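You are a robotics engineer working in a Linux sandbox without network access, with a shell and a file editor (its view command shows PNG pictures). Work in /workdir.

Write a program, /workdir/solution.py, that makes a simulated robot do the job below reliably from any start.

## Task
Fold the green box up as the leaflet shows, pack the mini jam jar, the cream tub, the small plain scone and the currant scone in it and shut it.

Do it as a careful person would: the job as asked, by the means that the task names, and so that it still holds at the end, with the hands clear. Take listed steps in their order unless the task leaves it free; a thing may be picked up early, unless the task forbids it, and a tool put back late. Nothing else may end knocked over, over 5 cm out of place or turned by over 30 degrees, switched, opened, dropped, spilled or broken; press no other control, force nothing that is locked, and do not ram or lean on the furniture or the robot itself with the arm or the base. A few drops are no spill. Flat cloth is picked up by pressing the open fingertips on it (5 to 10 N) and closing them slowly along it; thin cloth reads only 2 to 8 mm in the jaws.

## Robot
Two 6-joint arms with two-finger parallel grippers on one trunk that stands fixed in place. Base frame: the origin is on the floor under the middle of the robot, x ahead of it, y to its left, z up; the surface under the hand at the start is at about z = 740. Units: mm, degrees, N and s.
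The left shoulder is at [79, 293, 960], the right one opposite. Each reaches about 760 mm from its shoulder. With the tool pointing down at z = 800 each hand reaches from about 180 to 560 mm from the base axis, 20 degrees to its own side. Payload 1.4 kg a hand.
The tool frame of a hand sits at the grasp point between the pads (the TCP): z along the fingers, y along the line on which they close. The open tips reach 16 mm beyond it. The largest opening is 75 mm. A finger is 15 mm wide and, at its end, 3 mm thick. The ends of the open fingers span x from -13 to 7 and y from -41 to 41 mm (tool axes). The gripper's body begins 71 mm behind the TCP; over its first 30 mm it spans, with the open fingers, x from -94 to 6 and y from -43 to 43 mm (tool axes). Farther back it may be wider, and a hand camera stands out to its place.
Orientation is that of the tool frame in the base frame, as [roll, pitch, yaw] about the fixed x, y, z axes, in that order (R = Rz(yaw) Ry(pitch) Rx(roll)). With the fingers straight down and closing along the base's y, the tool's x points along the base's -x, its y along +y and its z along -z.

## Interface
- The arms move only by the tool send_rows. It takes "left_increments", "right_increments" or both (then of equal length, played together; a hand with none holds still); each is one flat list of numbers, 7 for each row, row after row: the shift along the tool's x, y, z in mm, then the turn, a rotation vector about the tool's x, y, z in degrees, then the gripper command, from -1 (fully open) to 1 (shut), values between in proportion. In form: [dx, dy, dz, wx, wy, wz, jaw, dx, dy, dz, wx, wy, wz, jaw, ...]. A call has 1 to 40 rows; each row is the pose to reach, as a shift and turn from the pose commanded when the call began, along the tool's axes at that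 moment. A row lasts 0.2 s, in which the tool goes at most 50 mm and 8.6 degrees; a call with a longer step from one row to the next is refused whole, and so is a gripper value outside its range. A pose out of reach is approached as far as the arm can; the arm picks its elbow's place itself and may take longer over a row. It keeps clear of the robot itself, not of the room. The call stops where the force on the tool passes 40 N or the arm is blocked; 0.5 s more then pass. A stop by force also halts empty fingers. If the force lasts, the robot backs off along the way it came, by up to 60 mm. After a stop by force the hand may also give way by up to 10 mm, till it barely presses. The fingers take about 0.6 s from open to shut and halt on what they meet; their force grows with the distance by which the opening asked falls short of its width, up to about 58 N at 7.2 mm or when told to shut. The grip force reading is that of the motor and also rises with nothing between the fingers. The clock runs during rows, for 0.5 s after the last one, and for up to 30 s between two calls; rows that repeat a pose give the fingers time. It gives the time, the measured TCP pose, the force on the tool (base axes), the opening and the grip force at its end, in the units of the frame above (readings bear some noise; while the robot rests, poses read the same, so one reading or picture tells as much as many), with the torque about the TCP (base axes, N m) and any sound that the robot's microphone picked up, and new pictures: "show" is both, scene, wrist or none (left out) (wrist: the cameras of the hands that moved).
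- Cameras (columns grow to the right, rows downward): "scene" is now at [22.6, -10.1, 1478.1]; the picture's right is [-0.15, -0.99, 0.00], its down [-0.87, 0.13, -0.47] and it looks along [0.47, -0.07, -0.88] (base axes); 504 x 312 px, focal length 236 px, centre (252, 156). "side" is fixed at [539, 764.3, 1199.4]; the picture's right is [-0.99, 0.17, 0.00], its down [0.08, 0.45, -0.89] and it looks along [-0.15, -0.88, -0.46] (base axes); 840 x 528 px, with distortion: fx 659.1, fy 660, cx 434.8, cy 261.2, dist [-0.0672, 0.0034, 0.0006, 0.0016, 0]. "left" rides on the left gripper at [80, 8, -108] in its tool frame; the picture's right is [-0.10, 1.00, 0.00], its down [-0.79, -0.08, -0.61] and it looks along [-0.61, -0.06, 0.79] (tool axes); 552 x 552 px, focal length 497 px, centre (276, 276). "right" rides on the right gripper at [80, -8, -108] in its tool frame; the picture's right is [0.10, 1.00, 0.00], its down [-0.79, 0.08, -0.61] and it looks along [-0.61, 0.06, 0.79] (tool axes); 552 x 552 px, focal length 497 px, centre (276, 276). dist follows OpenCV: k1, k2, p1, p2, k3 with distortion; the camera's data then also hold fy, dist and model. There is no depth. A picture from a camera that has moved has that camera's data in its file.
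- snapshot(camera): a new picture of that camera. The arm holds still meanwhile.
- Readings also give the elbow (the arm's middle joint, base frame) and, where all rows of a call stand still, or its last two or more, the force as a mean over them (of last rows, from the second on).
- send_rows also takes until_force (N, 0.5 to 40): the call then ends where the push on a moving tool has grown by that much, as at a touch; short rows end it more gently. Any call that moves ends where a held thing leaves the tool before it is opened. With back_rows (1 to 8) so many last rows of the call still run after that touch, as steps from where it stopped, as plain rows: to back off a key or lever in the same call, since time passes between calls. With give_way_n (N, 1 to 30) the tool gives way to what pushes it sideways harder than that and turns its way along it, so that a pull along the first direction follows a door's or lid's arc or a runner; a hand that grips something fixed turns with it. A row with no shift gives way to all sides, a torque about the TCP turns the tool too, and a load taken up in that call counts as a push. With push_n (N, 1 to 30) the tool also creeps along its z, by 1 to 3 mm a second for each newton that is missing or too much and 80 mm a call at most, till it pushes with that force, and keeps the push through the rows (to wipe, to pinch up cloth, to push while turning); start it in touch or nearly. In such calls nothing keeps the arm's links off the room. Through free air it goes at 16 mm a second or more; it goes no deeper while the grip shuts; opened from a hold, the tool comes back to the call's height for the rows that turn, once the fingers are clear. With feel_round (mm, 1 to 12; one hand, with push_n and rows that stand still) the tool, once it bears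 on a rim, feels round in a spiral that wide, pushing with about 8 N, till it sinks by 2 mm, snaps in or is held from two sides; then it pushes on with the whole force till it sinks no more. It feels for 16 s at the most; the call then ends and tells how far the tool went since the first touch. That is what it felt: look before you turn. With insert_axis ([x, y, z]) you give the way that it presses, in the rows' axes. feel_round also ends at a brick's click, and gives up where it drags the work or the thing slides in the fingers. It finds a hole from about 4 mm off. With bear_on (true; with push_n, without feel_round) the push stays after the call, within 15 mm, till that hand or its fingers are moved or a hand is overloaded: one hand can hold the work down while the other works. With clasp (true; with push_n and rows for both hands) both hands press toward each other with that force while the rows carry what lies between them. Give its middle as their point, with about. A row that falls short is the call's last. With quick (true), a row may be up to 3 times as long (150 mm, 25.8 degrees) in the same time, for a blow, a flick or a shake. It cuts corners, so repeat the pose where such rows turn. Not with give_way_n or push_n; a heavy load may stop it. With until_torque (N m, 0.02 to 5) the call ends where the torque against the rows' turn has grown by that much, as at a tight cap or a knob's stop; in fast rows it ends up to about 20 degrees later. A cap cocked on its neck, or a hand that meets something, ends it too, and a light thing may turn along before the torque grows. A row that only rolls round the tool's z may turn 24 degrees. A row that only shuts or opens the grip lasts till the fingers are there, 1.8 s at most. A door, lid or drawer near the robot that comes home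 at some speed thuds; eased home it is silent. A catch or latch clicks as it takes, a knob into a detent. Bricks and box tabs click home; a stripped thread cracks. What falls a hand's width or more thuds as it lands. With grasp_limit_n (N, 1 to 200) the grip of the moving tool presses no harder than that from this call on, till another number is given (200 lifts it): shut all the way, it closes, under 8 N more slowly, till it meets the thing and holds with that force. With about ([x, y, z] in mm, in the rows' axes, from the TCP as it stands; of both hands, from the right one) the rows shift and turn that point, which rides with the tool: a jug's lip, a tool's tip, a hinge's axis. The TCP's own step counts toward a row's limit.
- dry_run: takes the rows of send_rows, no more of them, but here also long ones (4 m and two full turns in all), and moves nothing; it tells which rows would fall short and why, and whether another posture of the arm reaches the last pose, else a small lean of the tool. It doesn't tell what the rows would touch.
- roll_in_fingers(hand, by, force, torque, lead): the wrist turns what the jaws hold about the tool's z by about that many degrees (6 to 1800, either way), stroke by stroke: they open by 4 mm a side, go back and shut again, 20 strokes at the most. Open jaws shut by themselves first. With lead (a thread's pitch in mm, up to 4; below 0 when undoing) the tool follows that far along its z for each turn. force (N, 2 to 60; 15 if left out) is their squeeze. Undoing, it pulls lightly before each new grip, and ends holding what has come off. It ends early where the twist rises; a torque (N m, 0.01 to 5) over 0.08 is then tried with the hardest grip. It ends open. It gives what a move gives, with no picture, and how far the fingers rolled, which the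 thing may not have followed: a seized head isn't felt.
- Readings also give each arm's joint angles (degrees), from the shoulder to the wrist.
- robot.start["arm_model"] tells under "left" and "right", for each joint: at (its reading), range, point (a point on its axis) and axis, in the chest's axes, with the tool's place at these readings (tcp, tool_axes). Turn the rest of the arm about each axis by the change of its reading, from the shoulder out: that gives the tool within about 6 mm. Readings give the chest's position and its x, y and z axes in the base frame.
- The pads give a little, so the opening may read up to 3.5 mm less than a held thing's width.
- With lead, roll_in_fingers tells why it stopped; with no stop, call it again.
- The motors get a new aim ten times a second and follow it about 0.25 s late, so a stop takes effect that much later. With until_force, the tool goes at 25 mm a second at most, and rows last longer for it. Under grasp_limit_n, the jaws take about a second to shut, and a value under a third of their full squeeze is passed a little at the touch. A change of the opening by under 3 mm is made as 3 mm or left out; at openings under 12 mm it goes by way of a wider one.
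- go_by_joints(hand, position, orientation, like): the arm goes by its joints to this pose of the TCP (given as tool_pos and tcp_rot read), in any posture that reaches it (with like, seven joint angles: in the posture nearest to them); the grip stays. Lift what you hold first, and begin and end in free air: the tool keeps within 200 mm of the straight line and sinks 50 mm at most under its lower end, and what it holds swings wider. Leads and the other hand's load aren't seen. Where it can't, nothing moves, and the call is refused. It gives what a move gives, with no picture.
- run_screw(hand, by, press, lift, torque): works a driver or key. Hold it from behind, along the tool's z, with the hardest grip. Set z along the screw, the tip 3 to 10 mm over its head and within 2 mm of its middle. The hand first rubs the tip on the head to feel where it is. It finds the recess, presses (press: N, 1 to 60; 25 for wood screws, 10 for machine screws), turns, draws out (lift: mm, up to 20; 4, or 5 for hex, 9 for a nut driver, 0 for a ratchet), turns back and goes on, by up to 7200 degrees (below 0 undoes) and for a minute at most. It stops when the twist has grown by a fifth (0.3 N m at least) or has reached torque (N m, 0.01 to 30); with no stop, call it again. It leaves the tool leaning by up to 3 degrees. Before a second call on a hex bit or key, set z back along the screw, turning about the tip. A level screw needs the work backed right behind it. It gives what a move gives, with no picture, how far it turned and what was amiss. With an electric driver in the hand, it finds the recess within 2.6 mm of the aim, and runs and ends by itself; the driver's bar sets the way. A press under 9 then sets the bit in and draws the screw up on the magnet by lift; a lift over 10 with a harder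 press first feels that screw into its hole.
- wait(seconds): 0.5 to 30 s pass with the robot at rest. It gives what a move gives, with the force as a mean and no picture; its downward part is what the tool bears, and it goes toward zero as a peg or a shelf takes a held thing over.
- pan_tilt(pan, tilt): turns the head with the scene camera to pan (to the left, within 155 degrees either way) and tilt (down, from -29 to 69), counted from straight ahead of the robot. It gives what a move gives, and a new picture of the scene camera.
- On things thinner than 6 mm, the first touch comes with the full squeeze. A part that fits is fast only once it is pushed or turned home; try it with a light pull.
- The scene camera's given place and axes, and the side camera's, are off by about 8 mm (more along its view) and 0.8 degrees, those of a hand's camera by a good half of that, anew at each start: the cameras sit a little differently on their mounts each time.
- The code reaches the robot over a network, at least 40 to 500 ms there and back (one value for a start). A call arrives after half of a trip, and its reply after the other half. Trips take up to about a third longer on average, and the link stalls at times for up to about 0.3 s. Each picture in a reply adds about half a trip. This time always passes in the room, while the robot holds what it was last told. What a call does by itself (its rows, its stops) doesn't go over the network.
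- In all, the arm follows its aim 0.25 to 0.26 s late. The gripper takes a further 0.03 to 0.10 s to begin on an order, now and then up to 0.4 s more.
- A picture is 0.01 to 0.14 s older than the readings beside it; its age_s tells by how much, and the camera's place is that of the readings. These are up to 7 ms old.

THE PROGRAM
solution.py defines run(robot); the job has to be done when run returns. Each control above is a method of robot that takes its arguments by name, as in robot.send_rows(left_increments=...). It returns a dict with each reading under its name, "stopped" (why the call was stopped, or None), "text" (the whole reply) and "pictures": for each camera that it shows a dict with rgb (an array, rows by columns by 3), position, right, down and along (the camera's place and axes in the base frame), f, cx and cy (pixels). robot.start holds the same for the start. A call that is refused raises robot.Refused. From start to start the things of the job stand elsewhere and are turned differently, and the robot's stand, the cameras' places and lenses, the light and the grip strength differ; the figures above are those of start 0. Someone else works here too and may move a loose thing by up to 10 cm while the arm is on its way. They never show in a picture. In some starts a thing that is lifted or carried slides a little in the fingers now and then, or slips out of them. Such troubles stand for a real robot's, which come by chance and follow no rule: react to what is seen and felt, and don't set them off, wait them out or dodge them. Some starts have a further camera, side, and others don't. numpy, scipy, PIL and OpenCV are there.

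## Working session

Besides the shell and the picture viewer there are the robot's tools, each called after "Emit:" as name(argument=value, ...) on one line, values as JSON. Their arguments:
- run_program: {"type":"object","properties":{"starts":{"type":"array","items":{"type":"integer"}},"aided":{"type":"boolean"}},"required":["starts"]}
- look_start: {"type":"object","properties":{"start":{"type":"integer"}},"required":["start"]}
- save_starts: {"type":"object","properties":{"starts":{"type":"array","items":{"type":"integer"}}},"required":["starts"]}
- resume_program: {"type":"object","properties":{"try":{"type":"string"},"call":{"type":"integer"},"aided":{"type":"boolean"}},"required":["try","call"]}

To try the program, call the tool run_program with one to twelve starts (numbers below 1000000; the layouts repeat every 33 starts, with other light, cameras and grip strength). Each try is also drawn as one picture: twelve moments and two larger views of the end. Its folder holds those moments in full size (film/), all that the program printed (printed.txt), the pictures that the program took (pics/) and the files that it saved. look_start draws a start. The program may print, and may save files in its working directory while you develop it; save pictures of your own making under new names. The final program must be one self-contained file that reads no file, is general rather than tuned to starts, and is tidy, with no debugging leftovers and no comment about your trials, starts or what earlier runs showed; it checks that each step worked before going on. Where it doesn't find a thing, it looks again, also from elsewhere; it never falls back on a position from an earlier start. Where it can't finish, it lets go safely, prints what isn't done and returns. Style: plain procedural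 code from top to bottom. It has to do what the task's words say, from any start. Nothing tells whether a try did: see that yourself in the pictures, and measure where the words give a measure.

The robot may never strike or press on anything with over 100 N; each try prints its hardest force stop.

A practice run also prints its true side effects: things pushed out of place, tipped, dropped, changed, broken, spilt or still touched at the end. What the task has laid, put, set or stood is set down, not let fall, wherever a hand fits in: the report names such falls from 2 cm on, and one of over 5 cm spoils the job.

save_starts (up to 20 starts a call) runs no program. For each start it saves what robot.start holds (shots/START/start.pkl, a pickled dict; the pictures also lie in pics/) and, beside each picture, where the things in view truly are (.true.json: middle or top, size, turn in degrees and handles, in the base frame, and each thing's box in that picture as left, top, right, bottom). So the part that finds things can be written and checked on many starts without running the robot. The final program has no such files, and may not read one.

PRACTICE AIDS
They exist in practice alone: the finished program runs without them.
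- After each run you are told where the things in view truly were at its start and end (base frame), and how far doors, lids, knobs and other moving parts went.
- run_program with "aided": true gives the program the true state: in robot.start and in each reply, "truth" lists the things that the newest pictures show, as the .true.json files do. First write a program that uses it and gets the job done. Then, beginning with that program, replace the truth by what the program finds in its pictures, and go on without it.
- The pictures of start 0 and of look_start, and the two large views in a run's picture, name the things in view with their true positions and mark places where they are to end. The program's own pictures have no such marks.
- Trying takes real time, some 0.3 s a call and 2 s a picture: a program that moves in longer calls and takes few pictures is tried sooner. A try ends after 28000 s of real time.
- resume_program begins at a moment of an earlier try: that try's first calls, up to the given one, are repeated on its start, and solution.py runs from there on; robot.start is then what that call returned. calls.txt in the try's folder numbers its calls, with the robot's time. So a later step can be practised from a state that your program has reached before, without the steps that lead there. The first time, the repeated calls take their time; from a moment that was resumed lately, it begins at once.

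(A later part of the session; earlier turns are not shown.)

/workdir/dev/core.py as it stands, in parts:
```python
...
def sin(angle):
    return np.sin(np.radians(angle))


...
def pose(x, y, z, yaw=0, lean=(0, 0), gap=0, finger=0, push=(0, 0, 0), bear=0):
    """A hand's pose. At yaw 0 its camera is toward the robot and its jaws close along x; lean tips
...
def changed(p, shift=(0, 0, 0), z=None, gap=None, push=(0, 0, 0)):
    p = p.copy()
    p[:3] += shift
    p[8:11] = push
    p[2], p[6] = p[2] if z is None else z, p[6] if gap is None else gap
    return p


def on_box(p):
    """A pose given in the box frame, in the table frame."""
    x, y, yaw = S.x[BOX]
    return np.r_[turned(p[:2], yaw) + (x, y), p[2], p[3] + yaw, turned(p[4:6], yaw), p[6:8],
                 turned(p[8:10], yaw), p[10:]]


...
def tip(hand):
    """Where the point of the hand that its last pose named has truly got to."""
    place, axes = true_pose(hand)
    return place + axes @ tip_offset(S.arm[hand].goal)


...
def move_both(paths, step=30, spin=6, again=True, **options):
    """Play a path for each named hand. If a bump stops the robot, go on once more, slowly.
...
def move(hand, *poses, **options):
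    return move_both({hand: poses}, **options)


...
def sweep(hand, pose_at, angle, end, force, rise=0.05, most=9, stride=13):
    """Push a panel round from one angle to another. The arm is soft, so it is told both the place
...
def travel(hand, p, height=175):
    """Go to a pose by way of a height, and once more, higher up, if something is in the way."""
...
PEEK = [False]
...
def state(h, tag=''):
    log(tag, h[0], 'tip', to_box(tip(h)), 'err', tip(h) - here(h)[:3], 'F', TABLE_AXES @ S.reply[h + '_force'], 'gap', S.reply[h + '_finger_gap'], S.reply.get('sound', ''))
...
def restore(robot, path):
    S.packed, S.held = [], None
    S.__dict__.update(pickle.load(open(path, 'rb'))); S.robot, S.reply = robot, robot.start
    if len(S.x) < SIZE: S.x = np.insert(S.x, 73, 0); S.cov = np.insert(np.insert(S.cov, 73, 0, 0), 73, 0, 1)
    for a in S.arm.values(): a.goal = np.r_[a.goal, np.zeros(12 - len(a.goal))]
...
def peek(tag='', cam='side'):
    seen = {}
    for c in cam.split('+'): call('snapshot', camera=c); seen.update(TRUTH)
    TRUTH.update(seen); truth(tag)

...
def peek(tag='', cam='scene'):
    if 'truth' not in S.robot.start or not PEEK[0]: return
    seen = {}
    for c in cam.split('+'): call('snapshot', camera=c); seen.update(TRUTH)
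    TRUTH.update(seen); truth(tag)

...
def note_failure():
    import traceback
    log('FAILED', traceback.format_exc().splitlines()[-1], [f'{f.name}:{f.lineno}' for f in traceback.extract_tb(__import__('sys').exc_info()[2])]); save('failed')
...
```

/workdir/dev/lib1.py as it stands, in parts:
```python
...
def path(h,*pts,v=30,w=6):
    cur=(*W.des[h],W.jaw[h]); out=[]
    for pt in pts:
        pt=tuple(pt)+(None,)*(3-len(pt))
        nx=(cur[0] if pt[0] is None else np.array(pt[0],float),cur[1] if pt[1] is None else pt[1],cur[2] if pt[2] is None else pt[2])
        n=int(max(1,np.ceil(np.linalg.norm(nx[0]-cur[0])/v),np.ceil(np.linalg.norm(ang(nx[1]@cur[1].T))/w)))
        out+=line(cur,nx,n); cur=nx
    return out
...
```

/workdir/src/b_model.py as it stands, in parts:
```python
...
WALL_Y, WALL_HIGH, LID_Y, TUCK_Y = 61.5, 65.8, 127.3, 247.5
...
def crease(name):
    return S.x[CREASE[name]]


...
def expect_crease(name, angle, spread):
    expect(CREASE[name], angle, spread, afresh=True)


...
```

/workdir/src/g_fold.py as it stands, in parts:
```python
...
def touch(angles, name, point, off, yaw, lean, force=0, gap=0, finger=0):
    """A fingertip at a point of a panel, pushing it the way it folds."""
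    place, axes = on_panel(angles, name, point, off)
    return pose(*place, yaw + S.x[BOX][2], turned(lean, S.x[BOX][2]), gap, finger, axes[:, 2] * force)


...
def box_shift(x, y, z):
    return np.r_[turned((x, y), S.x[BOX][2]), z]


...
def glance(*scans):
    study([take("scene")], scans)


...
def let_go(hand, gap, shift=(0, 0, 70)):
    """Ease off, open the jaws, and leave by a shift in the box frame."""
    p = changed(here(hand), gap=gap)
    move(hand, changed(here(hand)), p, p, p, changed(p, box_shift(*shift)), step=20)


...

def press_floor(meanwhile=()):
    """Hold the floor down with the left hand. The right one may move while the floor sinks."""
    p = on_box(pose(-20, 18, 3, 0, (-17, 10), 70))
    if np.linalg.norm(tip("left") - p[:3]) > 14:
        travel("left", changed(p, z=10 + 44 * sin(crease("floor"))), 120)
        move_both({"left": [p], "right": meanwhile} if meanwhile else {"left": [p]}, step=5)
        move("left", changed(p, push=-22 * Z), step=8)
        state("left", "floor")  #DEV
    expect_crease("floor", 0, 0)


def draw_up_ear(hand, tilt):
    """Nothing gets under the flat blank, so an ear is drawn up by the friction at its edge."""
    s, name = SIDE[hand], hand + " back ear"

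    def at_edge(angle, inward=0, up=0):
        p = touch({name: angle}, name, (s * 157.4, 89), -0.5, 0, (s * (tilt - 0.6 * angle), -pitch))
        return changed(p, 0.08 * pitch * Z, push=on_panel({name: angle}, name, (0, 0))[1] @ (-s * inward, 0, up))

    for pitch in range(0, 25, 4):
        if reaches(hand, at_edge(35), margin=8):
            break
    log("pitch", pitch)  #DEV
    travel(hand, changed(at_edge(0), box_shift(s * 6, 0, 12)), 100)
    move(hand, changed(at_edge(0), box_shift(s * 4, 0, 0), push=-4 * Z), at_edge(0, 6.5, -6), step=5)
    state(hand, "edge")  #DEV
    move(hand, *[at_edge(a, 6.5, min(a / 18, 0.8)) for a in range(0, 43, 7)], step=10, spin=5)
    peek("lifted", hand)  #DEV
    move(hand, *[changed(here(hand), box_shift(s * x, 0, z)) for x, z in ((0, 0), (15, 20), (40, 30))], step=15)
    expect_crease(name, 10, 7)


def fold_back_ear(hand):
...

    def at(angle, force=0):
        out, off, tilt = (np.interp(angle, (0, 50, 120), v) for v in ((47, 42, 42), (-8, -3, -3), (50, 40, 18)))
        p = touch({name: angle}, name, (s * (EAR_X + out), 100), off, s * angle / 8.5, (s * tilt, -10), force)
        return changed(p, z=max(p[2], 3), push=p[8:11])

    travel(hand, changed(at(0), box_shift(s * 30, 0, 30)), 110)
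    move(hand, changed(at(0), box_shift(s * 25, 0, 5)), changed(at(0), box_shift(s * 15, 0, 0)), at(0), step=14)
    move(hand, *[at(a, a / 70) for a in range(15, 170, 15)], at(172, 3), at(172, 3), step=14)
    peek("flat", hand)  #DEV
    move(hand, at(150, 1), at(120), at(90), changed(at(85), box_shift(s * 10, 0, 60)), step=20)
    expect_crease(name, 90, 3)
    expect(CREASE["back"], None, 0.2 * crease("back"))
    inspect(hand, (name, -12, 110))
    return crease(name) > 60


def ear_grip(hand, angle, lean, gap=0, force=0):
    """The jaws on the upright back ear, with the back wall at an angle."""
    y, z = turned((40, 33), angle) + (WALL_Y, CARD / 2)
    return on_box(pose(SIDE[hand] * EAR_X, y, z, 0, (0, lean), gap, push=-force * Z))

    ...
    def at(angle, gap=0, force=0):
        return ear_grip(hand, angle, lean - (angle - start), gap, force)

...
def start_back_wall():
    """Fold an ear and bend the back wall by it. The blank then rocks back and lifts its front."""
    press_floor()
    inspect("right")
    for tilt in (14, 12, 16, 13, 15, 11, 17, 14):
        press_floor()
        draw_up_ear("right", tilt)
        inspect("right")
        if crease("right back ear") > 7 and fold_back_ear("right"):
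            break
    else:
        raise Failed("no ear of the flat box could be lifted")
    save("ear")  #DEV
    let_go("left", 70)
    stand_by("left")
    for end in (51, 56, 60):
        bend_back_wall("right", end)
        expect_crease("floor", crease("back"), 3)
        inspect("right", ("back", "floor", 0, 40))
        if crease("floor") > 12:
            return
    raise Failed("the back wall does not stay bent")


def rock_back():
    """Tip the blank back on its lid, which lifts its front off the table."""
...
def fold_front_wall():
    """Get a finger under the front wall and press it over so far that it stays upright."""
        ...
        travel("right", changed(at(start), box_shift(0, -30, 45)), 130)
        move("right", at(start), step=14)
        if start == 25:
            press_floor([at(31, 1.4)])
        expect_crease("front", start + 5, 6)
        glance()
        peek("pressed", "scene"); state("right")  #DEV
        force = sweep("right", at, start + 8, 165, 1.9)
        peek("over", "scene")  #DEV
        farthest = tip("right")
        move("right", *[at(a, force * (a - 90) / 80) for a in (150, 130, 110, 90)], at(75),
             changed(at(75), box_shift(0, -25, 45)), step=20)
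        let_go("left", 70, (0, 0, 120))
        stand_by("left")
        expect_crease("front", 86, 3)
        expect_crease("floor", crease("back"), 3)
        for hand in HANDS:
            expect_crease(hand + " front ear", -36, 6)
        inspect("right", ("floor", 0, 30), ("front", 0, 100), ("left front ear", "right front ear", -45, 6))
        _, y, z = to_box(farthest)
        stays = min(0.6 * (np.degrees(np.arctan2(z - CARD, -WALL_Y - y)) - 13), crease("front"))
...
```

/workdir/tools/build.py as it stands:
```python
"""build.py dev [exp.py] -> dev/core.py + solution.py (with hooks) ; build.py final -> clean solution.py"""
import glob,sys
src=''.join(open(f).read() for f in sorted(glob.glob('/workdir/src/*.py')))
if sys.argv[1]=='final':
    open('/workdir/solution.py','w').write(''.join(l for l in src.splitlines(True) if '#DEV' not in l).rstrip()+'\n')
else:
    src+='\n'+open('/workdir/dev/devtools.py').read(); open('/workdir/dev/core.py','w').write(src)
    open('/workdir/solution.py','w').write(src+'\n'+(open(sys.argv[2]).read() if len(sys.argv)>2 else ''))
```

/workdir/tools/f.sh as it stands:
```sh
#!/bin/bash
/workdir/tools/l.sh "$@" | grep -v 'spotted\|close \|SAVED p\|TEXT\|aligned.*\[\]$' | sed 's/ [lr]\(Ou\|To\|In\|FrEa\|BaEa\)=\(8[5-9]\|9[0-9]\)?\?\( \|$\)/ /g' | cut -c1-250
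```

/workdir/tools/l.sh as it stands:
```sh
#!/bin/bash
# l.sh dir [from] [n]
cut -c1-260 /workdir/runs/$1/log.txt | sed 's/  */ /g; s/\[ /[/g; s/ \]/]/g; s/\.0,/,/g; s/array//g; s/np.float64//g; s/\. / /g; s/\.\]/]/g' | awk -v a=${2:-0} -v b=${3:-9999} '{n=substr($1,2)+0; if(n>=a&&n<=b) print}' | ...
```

```bash
cd /workdir; python3 - <<'E'
import sys; sys.path.insert(0,'tools'); from sub import sub
s=open('src/g_fold.py').read()
a=s.index('def press_floor'); b=s.index('def draw_up_ear')
s=s[:a]+'''def press_floor(brace=0, meanwhile=None):
    """Hold the floor down with the left hand, bracing it toward the robot by some newtons. The right
    hand may take up the load as the floor sinks: meanwhile gives its pose for each share of it."""
    p, shares = on_box(pose(-28, 20, 3, -4, (-20, 8))), (0.15, 0.3, 0.45, 0.6, 0.8, 1)
    if np.linalg.norm(tip("left") - p[:3]) > 14:
        travel("left", changed(p, z=10 + 44 * sin(crease("floor"))), 120)
        move("left", p, step=5)
        paths = {"left": [changed(p, push=share * box_shift(0, -brace, -22)) for share in shares]}
        if meanwhile:
            paths["right"] = [meanwhile(min(share / 0.45, 1)) for share in shares]
        move_both(paths, step=14)
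        state("left", "floor")  #DEV
    expect_crease("floor", 0, 0)


'''+s[b:]
a=s.index('    def at(angle, force=0):\n        gap, x, y'); b=s.index('        peek("over", "scene")')
s=s[:a]+'''    def at(angle, force=0):
        gap, x, y = (np.interp(angle, (25, 90, 150), v) for v in ((72, 42, 32), (22, 26, 26), (-38, -31, -29)))
        off = -2 - 19 * sin(max(90 + y - angle, 0))
        return touch({"floor": 0, "front": angle}, "front", (34, -WALL_Y - 47), off, 88, (x, y), force, gap, -1)

    for _ in range(4):
        start = max(crease("front") - 8, 22)
        if start > 22:
            press_floor(3.5)
        elif crease("floor") < 12:
            rock_back()
        travel("right", changed(at(start), box_shift(0, -34, 42)), 130)
        move("right", at(start), step=14)
        if start == 22:
            press_floor(3.5, lambda share: at(22 + 6 * share, 1.6 * share))
        expect_crease("front", start + 3, 6)
        glance()
        peek("pressed", "scene"); state("right")  #DEV
        force = sweep("right", at, start + 6, 165, 1.9, most=11)
'''+s[b:]
s=s.replace('''let_go("left", 70, (0, 0, 120))''','''let_go("left", 0, (0, 0, 120))''').replace('''let_go("left", 70)''','''let_go("left", 0)''')
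open('src/g_fold.py','w').write(s)
E
cat > exp/e20.py <<'E'
def run(robot):
    import glob
    n = os.getcwd().split('start')[-1]
    restore(robot, f'/workdir/runs/093_start{n}/back.pkl'); PEEK[0] = True
    try: fold_front_wall()
    except Failed: note_failure()
    peek('end')
E
cat tools/x.sh; tools/x.sh exp/e20.py
```

```text
#!/bin/bash
# x.sh [exp.py] : build dev solution (src + dev hooks + optional experiment that redefines run)
cd /workdir; python3 tools/build.py dev $1
```

Emit:
resume_program(try="093_start348", call=139, aided=true)

```text
start 348: the program ran to its end; ended at 331 s after 28 calls; force stops 0; side effects: none; picture: runs/094_start348/film.png
truly, at the start (base frame, mm): green box middle [407.0, 86.0, 741.0], turned -67.0 degrees; mini jam jar middle [585.0, -174.0, 761.0], turned -96.0 degrees; green box inside top [411.0, 87.0, 743.0], turned -67.0 degrees; cream tub middle [542.0, -253.0, 757.0], turned -158.0 degrees; small plain scone middle [693.0, 331.0, 758.0], turned 124.0 degrees; currant scone middle [427.0, 429.0, 758.0], turned 156.0 degrees; green box right front ear middle [371.0, -68.0, 741.0], turned to -0.0 degrees (shut 90.0, open 0.0); green box front wall middle [321.0, 49.0, 741.0], turned to 0.0 degrees (shut 90.0, open 0.0); green box right outer wall middle [461.0, -40.0, 741.0], turned to 0.0 degrees (shut 90.0, open 0.0); green box right wall top middle [475.0, -74.0, 741.0], turned to 0.0 degrees (shut 90.0, open 0.0); green box right inner wall middle [489.0, -107.0, 741.0], turned to 0.0 degrees (shut 90.0, open 0.0); green box left front ear middle [272.0, 167.0, 741.0], turned to -0.0 degrees (shut 90.0, open 0.0); green box left outer wall middle [354.0, 211.0, 741.0], turned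 to 0.0 degrees (shut 90.0, open 0.0); green box left wall top middle [340.0, 245.0, 741.0], turned to 0.0 degrees (shut 90.0, open 0.0); green box left inner wall middle [326.0, 278.0, 741.0], turned to 0.0 degrees (shut 90.0, open 0.0); green box left back ear middle [444.0, 239.0, 741.0], turned to 0.0 degrees (shut 90.0, open 0.0)
truly, at the end (base frame, mm): green box middle [415.0, 91.0, 756.0], turned -90.0 degrees; mini jam jar middle [602.0, -349.0, 761.0], turned -115.0 degrees; green box inside top [420.0, 91.0, 757.0], turned -90.0 degrees; cream tub middle [542.0, -253.0, 757.0], turned -158.0 degrees; small plain scone middle [693.0, 331.0, 758.0], turned 124.0 degrees; currant scone middle [562.0, 447.0, 758.0], turned 155.0 degrees; green box right front ear middle [346.0, -31.0, 805.0], turned to -34.2 degrees (shut 90.0, open 0.0); green box left front ear middle [348.0, 214.0, 805.0], turned to -34.2 degrees (shut 90.0, open 0.0); green box left inner wall middle [417.0, 299.0, 757.0], turned to -0.0 degrees (shut 90.0, open 0.0); green box right inner wall middle [414.0, -118.0, 757.0], turned to -0.0 degrees (shut 90.0, open 0.0); green box left wall top middle [417.0, 264.0, 757.0], turned to 0.4 degrees (shut 90.0, open 0.0); green box right wall top middle [414.0, -82.0, 757.0], turned to 0.4 degrees (shut 90.0, open 0.0); green box right outer wall middle [414.0, -46.0, 757.0], turned to 0.1 degrees (shut 90.0, open 0.0); green box left outer wall middle [417.0, 227.0, 757.0], turned to 0.1 degrees (shut 90.0, open 0.0); green box right back ear middle [506.0, -10.0, 769.0], turned to 89.8 degrees (shut 90.0, open 0.0); green box left back ear middle [508.0, 217.0, 742.0], turned to 0.0 degrees (shut 90.0, open 0.0)
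truly, parts that move: green box right front ear turns from 90 (shut) to 0 (open) degrees: -0 at the start, -71 to -0 on the way, -34.2 at the end; green box front wall turns from 90 (shut) to 0 (open) degrees: 0 at the start, 0 to 159.1 on the way, 88.1 at the end; green box right outer wall turns from 90 (shut) to 0 (open) degrees: 0 at the start, 0 to 0.8 on the way, 0.1 at the end; green box right wall top turns from 90 (shut) to 0 (open) degrees: 0 at the start, 0 to 0.5 on the way, 0.4 at the end; green box right inner wall turns from 90 (shut) to 0 (open) degrees: 0 at the start, 0 to 0 on the way, -0 at the end; green box left front ear turns from 90 (shut) to 0 (open) degrees: -0 at the start, -71 to -0 on the way, -34.2 at the end; green box left outer wall turns from 90 (shut) to 0 (open) degrees: 0 at the start, 0 to 1.4 on the way, 0.1 at the end; green box left wall top turns from 90 (shut) to 0 (open) degrees: 0 at the start, 0 to 0.4 on the way, 0.4 at the end
```

```bash
cd /workdir; tools/f.sh 094_start348 | cut -c1-200
```

```text
#144 floor l tip [-28.8 17.7 -0.2] err [-0.8 -2.3 -3.2] F [0 2.6 22.1] gap 0.0 
#145 CMP [-91.1 401.7 -0.9] d[-0.1 -11.1 0.1] Fl=0/4 Fr=21/15 Ba=13 |pressed  Ba=14 Fr=15 lOu=1 (-91, 413, 745, -1, 4)
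#146 r tip [37.8 -110.1 10.4] err [0.4 -2.8 -4.5] F [-1.9 -1.8 -5.3] gap 72.5 
#147 sweep 41 lag 11.5 force 2.5 [39.4 -108.8 19.2]
#148 sweep 44 lag 5.3 force 4.3 [40 -102.4 25.9]
#149 sweep 52 lag -7.0 force 5.5 [39.4 -86.1 39.7]
#150 sweep 71 lag -2.9 force 5.5 [39.3 -75 44.5]
#151 sweep 88 lag -3.2 force 5.9 [39.4 -62 48]
#152 sweep 105 lag -4.7 force 6.2 [38.9 -47 46.1]
#153 sweep 123 lag -3.0 force 6.1 [38.9 -34.6 40.4]
#154 sweep 140 lag 1.3 force 6.0 [38.6 -27.6 34.2]
#155 sweep 152 lag 5.9 force 7.1 [38.3 -25.4 30]
#156 sweep 157 lag 8.0 force 9.6 [38.5 -24.8 27.5]
#157 sweep 161 lag 7.9 force 11 [38.3 -24 25]
#158 sweep 164 lag 7.1 force 11 [38.1 -22.5 22]
#159 sweep 165 lag 3.5 force 11 [38.1 -20.5 18.1] |over  Ba=14 Fr=159 lFrEa=-71 rFrEa=-71 (-91, 413, 741, 0, 0)
#166 aligned [2.2 1.5 0.8] [('floor', 13, 15), ('front', 86, 87), ('left front ear', -36, -36)]
#166 CMP [-89.3 402.9 -0] d[1.7 -10.2 -0] Fl=14 Fr=88? Ba=13? lFrEa=-34 rFrEa=-35 
#166 stays 87.59488709418945 |end  lFrEa=-34 rFrEa=-34 (-91, 415, 756, 0, 14)
```

Emit:
resume_program(try="093_start330", call=178, aided=true)

```text
start 330: the program ran to its end; ended at 393 s after 26 calls; force stops 0; side effects: none; picture: runs/095_start330/film.png
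truly, at the start (base frame, mm): green box middle [370.0, 30.0, 741.0], turned -78.0 degrees; mini jam jar middle [456.0, -272.0, 761.0], turned -39.0 degrees; green box inside top [374.0, 31.0, 743.0], turned -78.0 degrees; cream tub middle [361.0, -325.0, 757.0], turned 85.0 degrees; small plain scone middle [455.0, 258.0, 758.0], turned 121.0 degrees; currant scone middle [578.0, 277.0, 758.0], turned 146.0 degrees; flat-topped fir biscuit middle [349.0, 518.0, 785.0], turned -90.0 degrees; gingerbread side wall middle [399.0, 501.0, 784.0], turned -90.0 degrees; red door biscuit middle [299.0, 551.0, 777.0], turned -90.0 degrees; gingerbread fence middle [299.0, 468.0, 770.0], turned -90.0 degrees; pointed fir biscuit middle [349.0, 422.0, 791.0], turned -90.0 degrees; gingerbread roof panel middle [449.0, 470.0, 798.0], turned -90.0 degrees; striped candy cane middle [299.0, 384.0, 786.0], turned -90.0 degrees; slotted biscuit stand middle [399.0, 470.0, 751.0], turned -90.0 degrees; gingerbread chimney middle [399.0, 387.0, 784.0], turned -90.0 degrees; doorway gable middle [499.0, 470.0, 815.0], turned -90.0 degrees
truly, at the end (base frame, mm): green box middle [411.0, -19.0, 759.0], turned -87.0 degrees; mini jam jar middle [482.0, -438.0, 761.0], turned -63.0 degrees; green box inside top [416.0, -19.0, 759.0], turned -87.0 degrees; cream tub middle [363.0, -439.0, 757.0], turned 64.0 degrees; small plain scone middle [620.0, 376.0, 758.0], turned 136.0 degrees; currant scone middle [639.0, 255.0, 758.0], turned 145.0 degrees; green box left front ear middle [339.0, 101.0, 810.0], turned to -32.5 degrees (shut 90.0, open 0.0); green box right front ear middle [350.0, -145.0, 810.0], turned to -32.5 degrees (shut 90.0, open 0.0); green box left inner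 wall middle [402.0, 189.0, 760.0], turned to -0.1 degrees (shut 90.0, open 0.0); green box right inner wall middle [421.0, -228.0, 759.0], turned to -0.1 degrees (shut 90.0, open 0.0); green box left wall top middle [404.0, 154.0, 760.0], turned to 0.3 degrees (shut 90.0, open 0.0); green box right wall top middle [419.0, -192.0, 759.0], turned to 0.2 degrees (shut 90.0, open 0.0); green box left outer wall middle [405.0, 117.0, 759.0], turned to 0.6 degrees (shut 90.0, open 0.0); green box right outer wall middle [418.0, -156.0, 759.0], turned to 0.2 degrees (shut 90.0, open 0.0); green box right back ear middle [507.0, -115.0, 769.0], turned to 89.8 degrees (shut 90.0, open 0.0); green box left back ear middle [496.0, 112.0, 742.0], turned to 0.0 degrees (shut 90.0, open 0.0)
truly, parts that move: green box right front ear turns from 90 (shut) to 0 (open) degrees: -0 at the start, -65 to 0.1 on the way, -32.5 at the end; green box front wall turns from 90 (shut) to 0 (open) degrees: 0 at the start, 0 to 157.9 on the way, 85.3 at the end; green box back wall turns from 90 (shut) to 0 (open) degrees: -0 at the start, -0.1 to 49.7 on the way, 16.1 at the end; green box left outer wall turns from 90 (shut) to 0 (open) degrees: 0 at the start, 0 to 1.2 on the way, 0.6 at the end; green box left front ear turns from 90 (shut) to 0 (open) degrees: -0 at the start, -65 to -0 on the way, -32.5 at the end; green box left back ear turns from 90 (shut) to 0 (open) degrees: 0 at the start, 0 to 0 on the way, 0 at the end; green box left wall top turns from 90 (shut) to 0 (open) degrees: 0 at the start, 0 to 0.6 on the way, 0.3 at the end; green box right outer wall turns from 90 (shut) to 0 (open) degrees: 0 at the start, 0 to 0.8 on the way, 0.2 at the end
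```

```bash
cd /workdir; tools/f.sh 095_start330 | cut -c1-200
```

```text
#183 floor l tip [-27.6 13.8 -2.9] err [0.6 -6.2 -5.9] F [-0.2 2.7 23.6] gap 0.0 
#184 CMP [20.6 396.2 1.9] d[1.6 -11.7 -0.1] Fl=0/3 Fr=20/15 Ba=16 |pressed  Ba=16 Fr=15 lOu=1 (19, 408, 744, 2, 3)
#185 r tip [40.6 -112.5 9.5] err [6 -5.1 -5.3] F [0.9 -1 -2.5] gap 72.1 
#186 sweep 41 lag 7.4 force 2.5 [41 -106.9 22.8]
#187 sweep 47 lag 4.3 force 3.9 [40.9 -99 29.6]
#188 sweep 57 lag -2.8 force 4.9 [40.9 -85.4 39.3]
#189 sweep 73 lag -0.8 force 5.3 [41 -75.8 44.4]
#190 sweep 87 lag -3.4 force 5.9 [40.4 -62.5 47.8]
#191 sweep 104 lag -4.2 force 6.2 [40.3 -47.8 46.8]
#192 sweep 122 lag -2.9 force 6.3 [39.9 -35.3 41.3]
#193 sweep 139 lag 0.5 force 6.1 [39.4 -28 34.1]
#194 sweep 151 lag 3.7 force 7.1 [39.5 -24.7 28.1]
#195 sweep 160 lag 5.2 force 9.9 [39.1 -22.7 23.4]
#196 sweep 165 lag 4.1 force 11 [38.4 -21.1 18.5] |over  Ba=16 Fr=158 lFrEa=-65 rFrEa=-65 (19, 409, 741, 3, 0)
#203 aligned [0.8 3 0.5] [('floor', 16, 18), ('front', 86, 84), ('left front ear', -36, -33)]
#203 CMP [21.5 397.5 2.5] d[2.5 -11.1 -0.5] Fl=16 Fr=85? Ba=16? lFrEa=-32 rFrEa=-34 
#203 stays 85.08746952725012 |end  lFrEa=-32 rFrEa=-32 (19, 411, 759, 3, 16)
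```

```bash
cd /workdir; tools/x.sh; cat src/h_shut.py
```

```text
# ---------------------------------------------------------------- packing

# The places in the box, back row first, and the leans with which a hand gets down to each row.
BACK_LEANS, FRONT_LEANS = (44, 47), (19, 24, 28)
SLOTS_IN_BOX = (((-42, 24), BACK_LEANS), ((18, 24), BACK_LEANS), ((44, -22), FRONT_LEANS), ((-16, -22), FRONT_LEANS))


def pack_next(slot, leans):
    """Put the handiest of the things that are still out at a place in the box. Returns its name."""
    waiting = [name for name in THINGS if name not in S.packed]
    find_things(waiting)
    costs = {name: [best_grasp(name, S.things[name], HANDS, row)[0] for row in (leans, FRONT_LEANS)] for name in waiting}
    name = min(waiting, key=lambda n: 2 * costs[n][0] - min(costs[n][1], 15))
    held = pick(name, HANDS, leans) if costs[name][0] < 20 else None
    if held is None:
        park(name, np.linalg.norm(TABLE - S.x[BOX][:2], axis=2) < 250)
        return None
    hand, lean = held
    side = np.sign(to_box(tip(hand))[0])
    beside, over, p = (grasp_pose(place, 0, lean, z=z) for place, z in (
        ((side * 235, -25), 98), ((slot[0], min(slot[1], -5)), 98), (slot, TIPS_UP + CARD + 1)))
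    over[4] = p[4] = -8 * np.round(slot[0] / 45)
    beside, over, p = on_box(beside), on_box(over), on_box(p)
    carry(hand, name, beside)
    bring(hand, beside, over)
    if set_down(hand, name, changed(p, z=58), p):
        move(hand, changed(over, gap=here(hand)[6]), changed(beside, z=140), step=25)
    return name


def filled(slot):
    """Whether the head camera sees something other than green card at a place in the box."""
    rest()
    shot = take("scene")
    study([shot])
    points = [on_box(pose(slot[0] + x, slot[1] + y, 33))[:3] for x in range(-12, 13, 4) for y in range(-8, 13, 4)]
    log("filled", np.mean(sample(shot.green, project(shot, np.array(points))) < 0.11))  #DEV
    return np.mean(sample(shot.green, project(shot, np.array(points))) < 0.11) > 0.5


def pack():
    rest()
    glance()
    for slot, leans in SLOTS_IN_BOX:
        for _ in range(6):
            name = pack_next(slot, leans)
            if filled(slot) and name:
                break
        else:
            raise Failed("the things could not be put in the box")
        S.things[name] = on_box(pose(*slot, 0))[:2]
        S.packed.append(name)
        save(f"packed{len(S.packed)}")  #DEV


# ---------------------------------------------------------------- wings, tuck flap and lid

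def tuck_grip(hand, lid, tuck, gap=0, force=0):
    """The jaws on the tuck flap, pushing toward the lid's crease."""
    s, angles = SIDE[hand], {"lid": lid, "tuck": tuck}
    p = astride(angles, "tuck", (s * 55, TUCK_Y + 32), 90 - s * 60, -s, gap)
    way = on_panel(angles, "lid", (s * 55, LID_Y))[0] - p[:3]
    return changed(p, push=way / np.linalg.norm(way) * force)


def hold_tuck(hand):
    for _ in range(3):
        p = tuck_grip(hand, crease("lid"), crease("tuck"), 50)
        away = -tool_pose(p)[1][:, 2]
        travel(hand, changed(p, 75 * away), 150)
        move(hand, p, step=25)
        set_jaws(hand, 0)
        state(hand, "tuck")  #DEV
        if grips_card(hand):
            move(hand, tuck_grip(hand, -1, 0, 0, 5), step=10)
            expect_crease("lid", -1, 1.5)
            expect_crease("tuck", 0, 2)
            return
        leave_tuck(hand)
        glance(("lid", -20, 30))
    raise Failed("the lid could not be gripped")


def leave_tuck(hand, gap=40):
    p = changed(here(hand), gap=gap)
    move(hand, changed(here(hand)), p, p, changed(p, -75 * tool_pose(p)[1][:, 2]), step=20)


def fold_wing(hand):
    """Get behind a wing and press it flat on the lid, so that it stays turned in."""
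    s, name = SIDE[hand], hand + " wing"

    def at(angle, force=0):
        heading, tilt = (np.interp(angle, (0, 90, 172), v) for v in ((7, -20, -68), (54, 54, 48)))
        return touch({name: angle}, name, (s * (WING_X + 43), LID_Y + 62), -5, s * 85,
                     (s * tilt * cos(heading), tilt * sin(heading)), force)

    for _ in range(3):
        start = min(crease(name), 60) - 14
        travel(hand, changed(at(start), box_shift(s * 55, -30, 10)), 140)
        move(hand, changed(at(start), box_shift(s * 35, 0, 0)), at(start), step=25)
        move(hand, *[at(a, np.interp(a - start, (0, 35, 70, 190), (0, 1, 1.8, 2.6))) for a in np.arange(start + 20, 165, 20)],
             at(172, 2.6), at(172, 2.6), step=14)
        peek("flat", "scene+" + hand)  #DEV
        move(hand, at(150, 1), at(120), at(85), changed(at(85), box_shift(s * 50, -30, 20)), step=20)
        expect_crease(name, 97, 2)
        inspect(hand, (name, 0, 110))
        if crease(name) > 88:
            return
    raise Failed(f"the {name} does not stay in")


def fold_wings():
    """One hand holds the lid up by its tuck flap while the other folds a wing. Last, bend the flap."""
    hold_tuck("right")
    fold_wing("left")
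    hold_tuck("left")
    leave_tuck("right")
    fold_wing("right")
    move("left", *[tuck_grip("left", lid, tuck, 0, 5) for lid, tuck in ((-3, 15), (-5, 45), (-6, 70), (-6, 86))], step=12)
    peek("bent", "scene+right")  #DEV
    move("left", tuck_grip("left", -4, 64, 0, 2), tuck_grip("left", -2, 46), step=12)
    leave_tuck("left", 30)
    expect_crease("lid", -2, 4)
    expect_crease("tuck", 40, 4)
    inspect("left", ("lid", -15, 20), ("tuck", 0, 70))


def press_side(hand):
    """Hold the box down by the top of a side wall."""
    s = SIDE[hand]
    p = on_box(pose(s * 99.5, -22, 68, 0, (s * 27, -5)))
    travel(hand, changed(p, z=80), 130)
    move(hand, p, changed(p, push=-8 * Z), changed(p, push=-18 * Z), step=8)


def crush_tuck(hand):
    """Push the tuck flap's edge toward the lid's crease, which bends the flap and not the lid."""
    def at(lid, tuck, force=0, short=0):
        angles = {"lid": lid, "tuck": tuck}
        edge = on_panel(angles, "tuck", (0, 307.8), -1.5)[0]
        way = on_panel(angles, "lid", (0, LID_Y))[0] - edge
        way /= np.linalg.norm(way)
        p = on_box(pose(0, 0, 0, 0, (SIDE[hand] * 22, -max(lid + tuck - 128, 0)), bear=15))
        return changed(p, edge - p[:3] - tool_pose(p)[1] @ (-21.4, 0, -15.4) - way * short, push=way * force)

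    lid, tuck = crease("lid"), crease("tuck")
    travel(hand, changed(at(lid + 5, tuck, short=15), box_shift(90, -60, -10)), 150)
    move(hand, changed(at(lid + 5, tuck, short=15), box_shift(0, -30, 0)), at(lid + 3, tuck, short=8), at(lid + 3, tuck), step=25)
    for stage in ((17, tuck + 6, 1.5), (24, max(tuck + 12, 70), 2.2), (24, 95, 2.5), (24, 117, 3.5), (24, 117, 5)):
        move(hand, at(*stage), step=10)
        peek(stage, "scene+" + hand)  #DEV
    move(hand, at(22, 100, 1), at(17, 62), at(17, 55, short=15), changed(at(17, 55, short=15), box_shift(30, -45, 0)), step=15)
    expect_crease("lid", 0, 5)
    expect_crease("tuck", 57, 3)
    inspect(hand, ("lid", -15, 30), ("tuck", 30, 80))


def cage_pose(hand, lid, tuck, effort=0, slack=0):
    """One fingertip on the tuck flap, with the push that holds both creases; the other over the lid."""
    s, angles = SIDE[hand], {"lid": lid, "tuck": tuck}
    lean = s * np.interp(lid, (0, 50), (32, 12)), -np.interp(lid, (0, 66), (8, 30))
    p = touch(angles, "tuck", (s * 35, TUCK_Y + 34), -1.5, s * 90, lean, 0, 0, -s)
    place, axes = on_panel(angles, "lid", (0, 200), -1.5)
    gap = (place - p[:3]) @ axes[:, 2] / (-s * tool_pose(p)[1][:, 1] @ axes[:, 2]) + slack
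    levers = [np.cross(axes[:, 0], p[:3] - on_panel(angles, name, (0, y))[0])
              for name, y in (("lid", LID_Y), ("tuck", TUCK_Y))]
    moments = 56 + 0.8 * lid - 45 * sin(lid), 1.9 * min(20 + tuck - crease("tuck"), 28 + 0.4 * tuck)
    return changed(p, gap=np.clip(gap, 0, 75), push=effort * np.linalg.pinv(levers) @ moments)


def lid_pose(hand, angle, lean, force=0, gap=75):
    """The fingertip that is farther from the robot on the lid."""
    s = SIDE[hand]
    return touch({"lid": angle}, "lid", (s * 35, LID_Y + 82), -1.5, s * 90, (s * 12, -lean), force, gap, s)


def enter_tuck(hand):
    """Steer the tuck flap in behind the front wall, and take the lid over with the other finger."""
    s, lid, tuck = SIDE[hand], crease("lid"), crease("tuck")
    p = changed(cage_pose(hand, lid, tuck), gap=55)
    travel(hand, changed(p, box_shift(s * 60, -110, 0), z=238), 238)
    move(hand, changed(p, z=238), p, step=15)
    lids = np.linspace(max(lid, 0), 72, 16)[1:]
    steer(hand, [cage_pose(hand, a, np.interp(k, (-1, 1, 4, 9, 12, 14), (tuck, 80, 100, 111, 111, 106)), 1, max(12 - 3 * k, 0))
                 for k, a in enumerate(lids)])
    save("entered")  #DEV
    p = here(hand)
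    p[:3], p[7] = p[:3] + tool_pose(p)[1][:, 1] * p[7] * p[6], -p[7]
    S.arm[hand].goal = p
    move(hand, lid_pose(hand, 73, 10, 2, p[6] + 4), step=5)
    state(hand, "over"); peek("", "scene+" + hand)  #DEV
    expect_crease("lid", 77, 3)


def press_lid(hand):
    for angle, force in ((crease("lid"), 2), (85, 3), (90, 4), (90, 9)):
        move(hand, lid_pose(hand, angle, 8, force), step=5)
        state(hand, angle); peek("", "scene+" + hand)  #DEV
    let_go(hand, 75, (SIDE[hand] * 40, -20, 100))


def lift_lid(hand):
    """Raise the lid again with a finger under the tuck flap's edge."""
    def at(lid, below=0, force=0):
        edge, axes = on_panel({"lid": lid}, "tuck", (SIDE[hand] * 30, 307.8))
        p = on_box(pose(0, 0, 0, SIDE[hand] * 90, (SIDE[hand] * 12, -42)))
        way = on_panel({"lid": lid}, "lid", (0, 0))[1][:, 2]
        return changed(p, edge - p[:3] + 20 * tool_pose(p)[1][:, 2] - (7 + below) * Z, push=-way * force)

    lid = crease("lid")
    travel(hand, changed(at(lid, 12), box_shift(40, -32, 0)), 170)
    move(hand, at(lid, 12), step=15)
    move(hand, *[at(a, 0, 1) for a in np.linspace(lid, -14, 7)], step=12)
    peek("lifted", "scene+" + hand)  #DEV
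    move(hand, at(5), at(15, 10), changed(at(15, 10), box_shift(40, -50, 0)), step=15)
    expect_crease("lid", 2, 5)
    inspect(hand, ("lid", -15, 60), ("tuck", 30, 90))


def close_lid():
    """The left hand holds the box while the right one shuts it."""
    for _ in range(5):
        press_side("left")
        if crease("lid") > 64:
            travel("right", lid_pose("right", crease("lid") - 12, 8), 170)
        else:
            if crease("lid") > 15:
                lift_lid("right")
            if crease("tuck") < 52:
                crush_tuck("right")
            save("tuck")  #DEV
            enter_tuck("right")
        press_lid("right")
        if lid_is_shut():
            return
    raise Failed("the lid does not stay shut")


def lid_is_shut():
    let_go("left", 0, (-20, 0, 90))
    rest("left")
    expect_crease("lid", 90, 2)
    expect_crease("tuck", 66, 2)
    inspect("right", ("lid", 9, 92), ("tuck", 36, 110))
    return crease("lid") > 86


def shut():
    fold_wings()
    save("wings")  #DEV
    close_lid()
    rest()


# ---------------------------------------------------------------- the job

def withdraw(hand):
    """Put back what a hand carries, let go and get clear."""
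    if S.held and S.held[0] == hand:
        _, name, p = S.held
        carry(hand, name, p)
        set_down(hand, name, p)
    p = changed(here(hand), gap=max(here(hand)[6], 35))
    move(hand, changed(here(hand)), p, p, p, eased(hand, changed(p, z=max(p[2], 170))), step=20, grasp_limit_n=200)
    rest(hand)


def run(robot):
    set_up(robot)
    steps = {"laid out": get_ready, "folded": fold_box, "packed": pack, "shut": shut}
    try:
        for name, step in list(steps.items()):
            step()
            del steps[name]
            save(name.replace(" ", "_"))  #DEV
    except (Failed, robot.Refused) as trouble:
        print(f"Not done: the box is not {', '.join(steps)}. Reason: {trouble}.")
        note_failure()  #DEV
        for hand in HANDS:
            try:
                withdraw(hand)
            except (Failed, robot.Refused):
                print(f"The {hand} hand could not get clear.")
```

```bash
cd /workdir; for d in runs/093_*; do echo $d $(grep -h 'SAVED' $d/log.txt | sed 's/ SAVED /:/; s/#//' | tr '\n' ' '); grep 'CMP' $d/log.txt | tail -1 | sed 's/  */ /g' | cut -c1-220; done; grep -h STOP runs/093_start342/log.txt | cut -c1-150
```

```text
runs/093_start330 33:cal 133:laid_out 167:ear 178:back 295:failed
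#295 CMP [ -1.3 540.6 0. ] d[ -0.3 -10.4 0. ] Fr=69? Ba=16? rBaEa=90
runs/093_start334 37:cal 129:laid_out 163:ear 174:back 263:failed
#263 CMP [-55.2 421.1 -3.9] d[1.8 8.3 0.1] Fl=10/5 Fr=-5? Ba=12? lFrEa=-31/0 rFrEa=-31/0 rBaEa=90/85
runs/093_start335 36:cal 102:laid_out 122:ear 133:back 157:front 216:left 237:right 246:up 264:one 286:folded 306:packed1 324:packed2 342:packed3 360:packed4 360:packed 389:wings 402:tuck 427:entered 439:shut
#438 CMP [ -0.7 384.6 2.2] d[-0.7 -9.4 0.2] Fr=88/89 Ba=89? Li=91 Tu=85/89 lOu=89? lTo=90? lIn=90? lFrEa=90? lBaEa=90? lWi=96? rOu=89 rTo=90/82 rIn=90/97 rFrEa=90 rBaEa=90 rWi=96/91
runs/093_start336 33:cal 132:laid_out 159:ear 170:back 194:front 253:left 274:right 283:up 301:one 323:folded 342:packed1 359:packed2 378:packed3 400:packed4 400:packed 429:wings 442:tuck 472:entered 484:shut
#483 CMP [-46.9 380.6 -0.3] d[ 2.1 -2.4 0.7] Fr=88? Ba=90? Li=91 Tu=90? lOu=89? lTo=90? lIn=90? lFrEa=90? lBaEa=90? lWi=96? rOu=90 rTo=90/83 rIn=90/96 rFrEa=90 rBaEa=90 rWi=92
runs/093_start338 33:cal 105:laid_out 139:ear 150:back 174:front 224:left 245:right 254:up 272:one 294:folded 314:packed1 331:packed2 348:packed3 367:packed4 367:packed 396:wings 409:tuck 440:entered 452:shut
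#451 CMP [ -9.6 387.4 1.1] d[ 2.4 -5.6 0.1] Fr=88? Ba=90? Li=91 Tu=85? lOu=89? lTo=90? lIn=90? lFrEa=90? lBaEa=90? lWi=93? rOu=89 rTo=90/82 rIn=90/97 rFrEa=90 rBaEa=90 rWi=96/92
runs/093_start340 35:cal 127:laid_out 147:ear 158:back 186:front 245:left 266:right 275:up 293:one 315:folded 334:packed1 352:packed2 384:packed3 401:packed4 401:packed 431:wings 444:tuck 476:entered 488:shut
#487 CMP [-25.9 382.4 0.5] d[ 2.1 -1.6 -0.5] Fr=88 Ba=90? Li=92 Tu=85/89 lOu=89? lTo=90? lIn=90? lFrEa=90? lBaEa=90? lWi=92? rOu=90 rTo=90/82 rIn=90/98 rFrEa=90 rBaEa=90 rWi=92
runs/093_start342 31:cal 126:laid_out 159:ear 170:back 194:front 247:left 268:right 277:up 295:one 317:folded 336:packed1 354:packed2 372:packed3 391:packed4 391:packed 420:wings 433:tuck 479:entered 495:tuck 538:entered 565:tuck 584:entered 596:shut
#595 CMP [ 23.5 357.4 -14.4] d[-6.5 -4.6 0.6] Fr=88? Ba=90? Li=92? Tu=86? lOu=90? lTo=90? lIn=90? lFrEa=90? lBaEa=90? lWi=93? rOu=89 rTo=90/82 rIn=90/97 rFrEa=90 rBaEa=90 rWi=93/91
runs/093_start343 31:cal 138:laid_out 165:ear 176:back 200:front 250:left 271:right 280:up 298:one 320:folded 339:packed1 357:packed2 376:packed3 395:packed4 395:packed 424:wings 437:tuck 468:entered 480:shut
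#479 CMP [-28.3 383.3 -1. ] d[ 3.7 -0.7 -1. ] Fr=88? Ba=89? Li=92 Tu=85? lOu=90? lTo=90? lIn=90? lFrEa=90? lBaEa=90? lWi=91? rOu=89 rTo=90/82 rIn=90/97 rFrEa=90 rBaEa=90 rWi=94/91
runs/093_start348 35:cal 108:laid_out 128:ear 139:back 222:failed
#222 CMP [-92.3 441.9 4.7] d[ 1.7 -11.1 0.7] Fr=3? Ba=13? lFrEa=-6/0 rFrEa=-3/0 rBaEa=91
runs/093_start349 34:cal 116:laid_out 136:ear 147:back 171:front 230:left 251:right 260:up 278:one 300:folded 320:packed1 344:packed2 362:packed3 380:packed4 380:packed 409:wings 422:tuck 452:entered 464:shut
#463 CMP [ -4.7 390.4 0.3] d[-2.7 -5.6 0.3] Fr=88 Ba=90? Li=91 Tu=85/89 lOu=89? lTo=90? lIn=90? lFrEa=90? lBaEa=90? lWi=95? rOu=90 rTo=90/82 rIn=90/97 rFrEa=90 rBaEa=90 rWi=96/90
runs/093_start350 33:cal 142:laid_out 162:ear 173:back 199:front 258:left 279:right 288:up 306:one 328:folded 347:packed1 365:packed2 384:packed3 402:packed4 402:packed 431:wings 444:tuck 473:entered 485:shut
#484 CMP [-55.7 379.1 -1.9] d[-0.7 -4.9 -0.9] Fr=88? Ba=89? Li=92 Tu=86? lOu=89? lTo=90? lIn=90? lFrEa=90? lBaEa=90? lWi=90? rOu=89 rTo=90/83 rIn=90/97 rFrEa=90 rBaEa=90 rWi=91
runs/093_start351 33:cal 116:laid_out 143:ear 154:back 177:front 245:left 266:right 275:up 293:one 315:folded 335:packed1 352:packed2 370:packed3 389:packed4 389:packed 418:wings 431:tuck 460:entered 472:shut
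#471 CMP [ 71.2 386. -1.7] d[-9.8 -7. 0.3] Fr=88? Ba=90? Li=92? Tu=86? lOu=90? lTo=90? lIn=90? lFrEa=90? lBaEa=90? lWi=96? rOu=89 rTo=90/82 rIn=90/97 rFrEa=90 rBaEa=90 rWi=92
#216 STOP fold_left/raise_side stopped in row 3 (left hand): the force on the tool passed its limit at 40 N (the readings are from after the stop); th
#444 STOP enter_tuck/steer stopped in row 2 (right hand): the held thing left the tool; the commanded pose is now the measured one []
#541 STOP close_lid/press_lid stopped in row 3 (right hand): the arm was blocked (hand on something outside); the commanded pose is now the measured o
#558 STOP lift_lid/travel None ["right hand out of reach, approached as far as the arm can: row 15 (row 15: the arm would meet the robot's body; short
```

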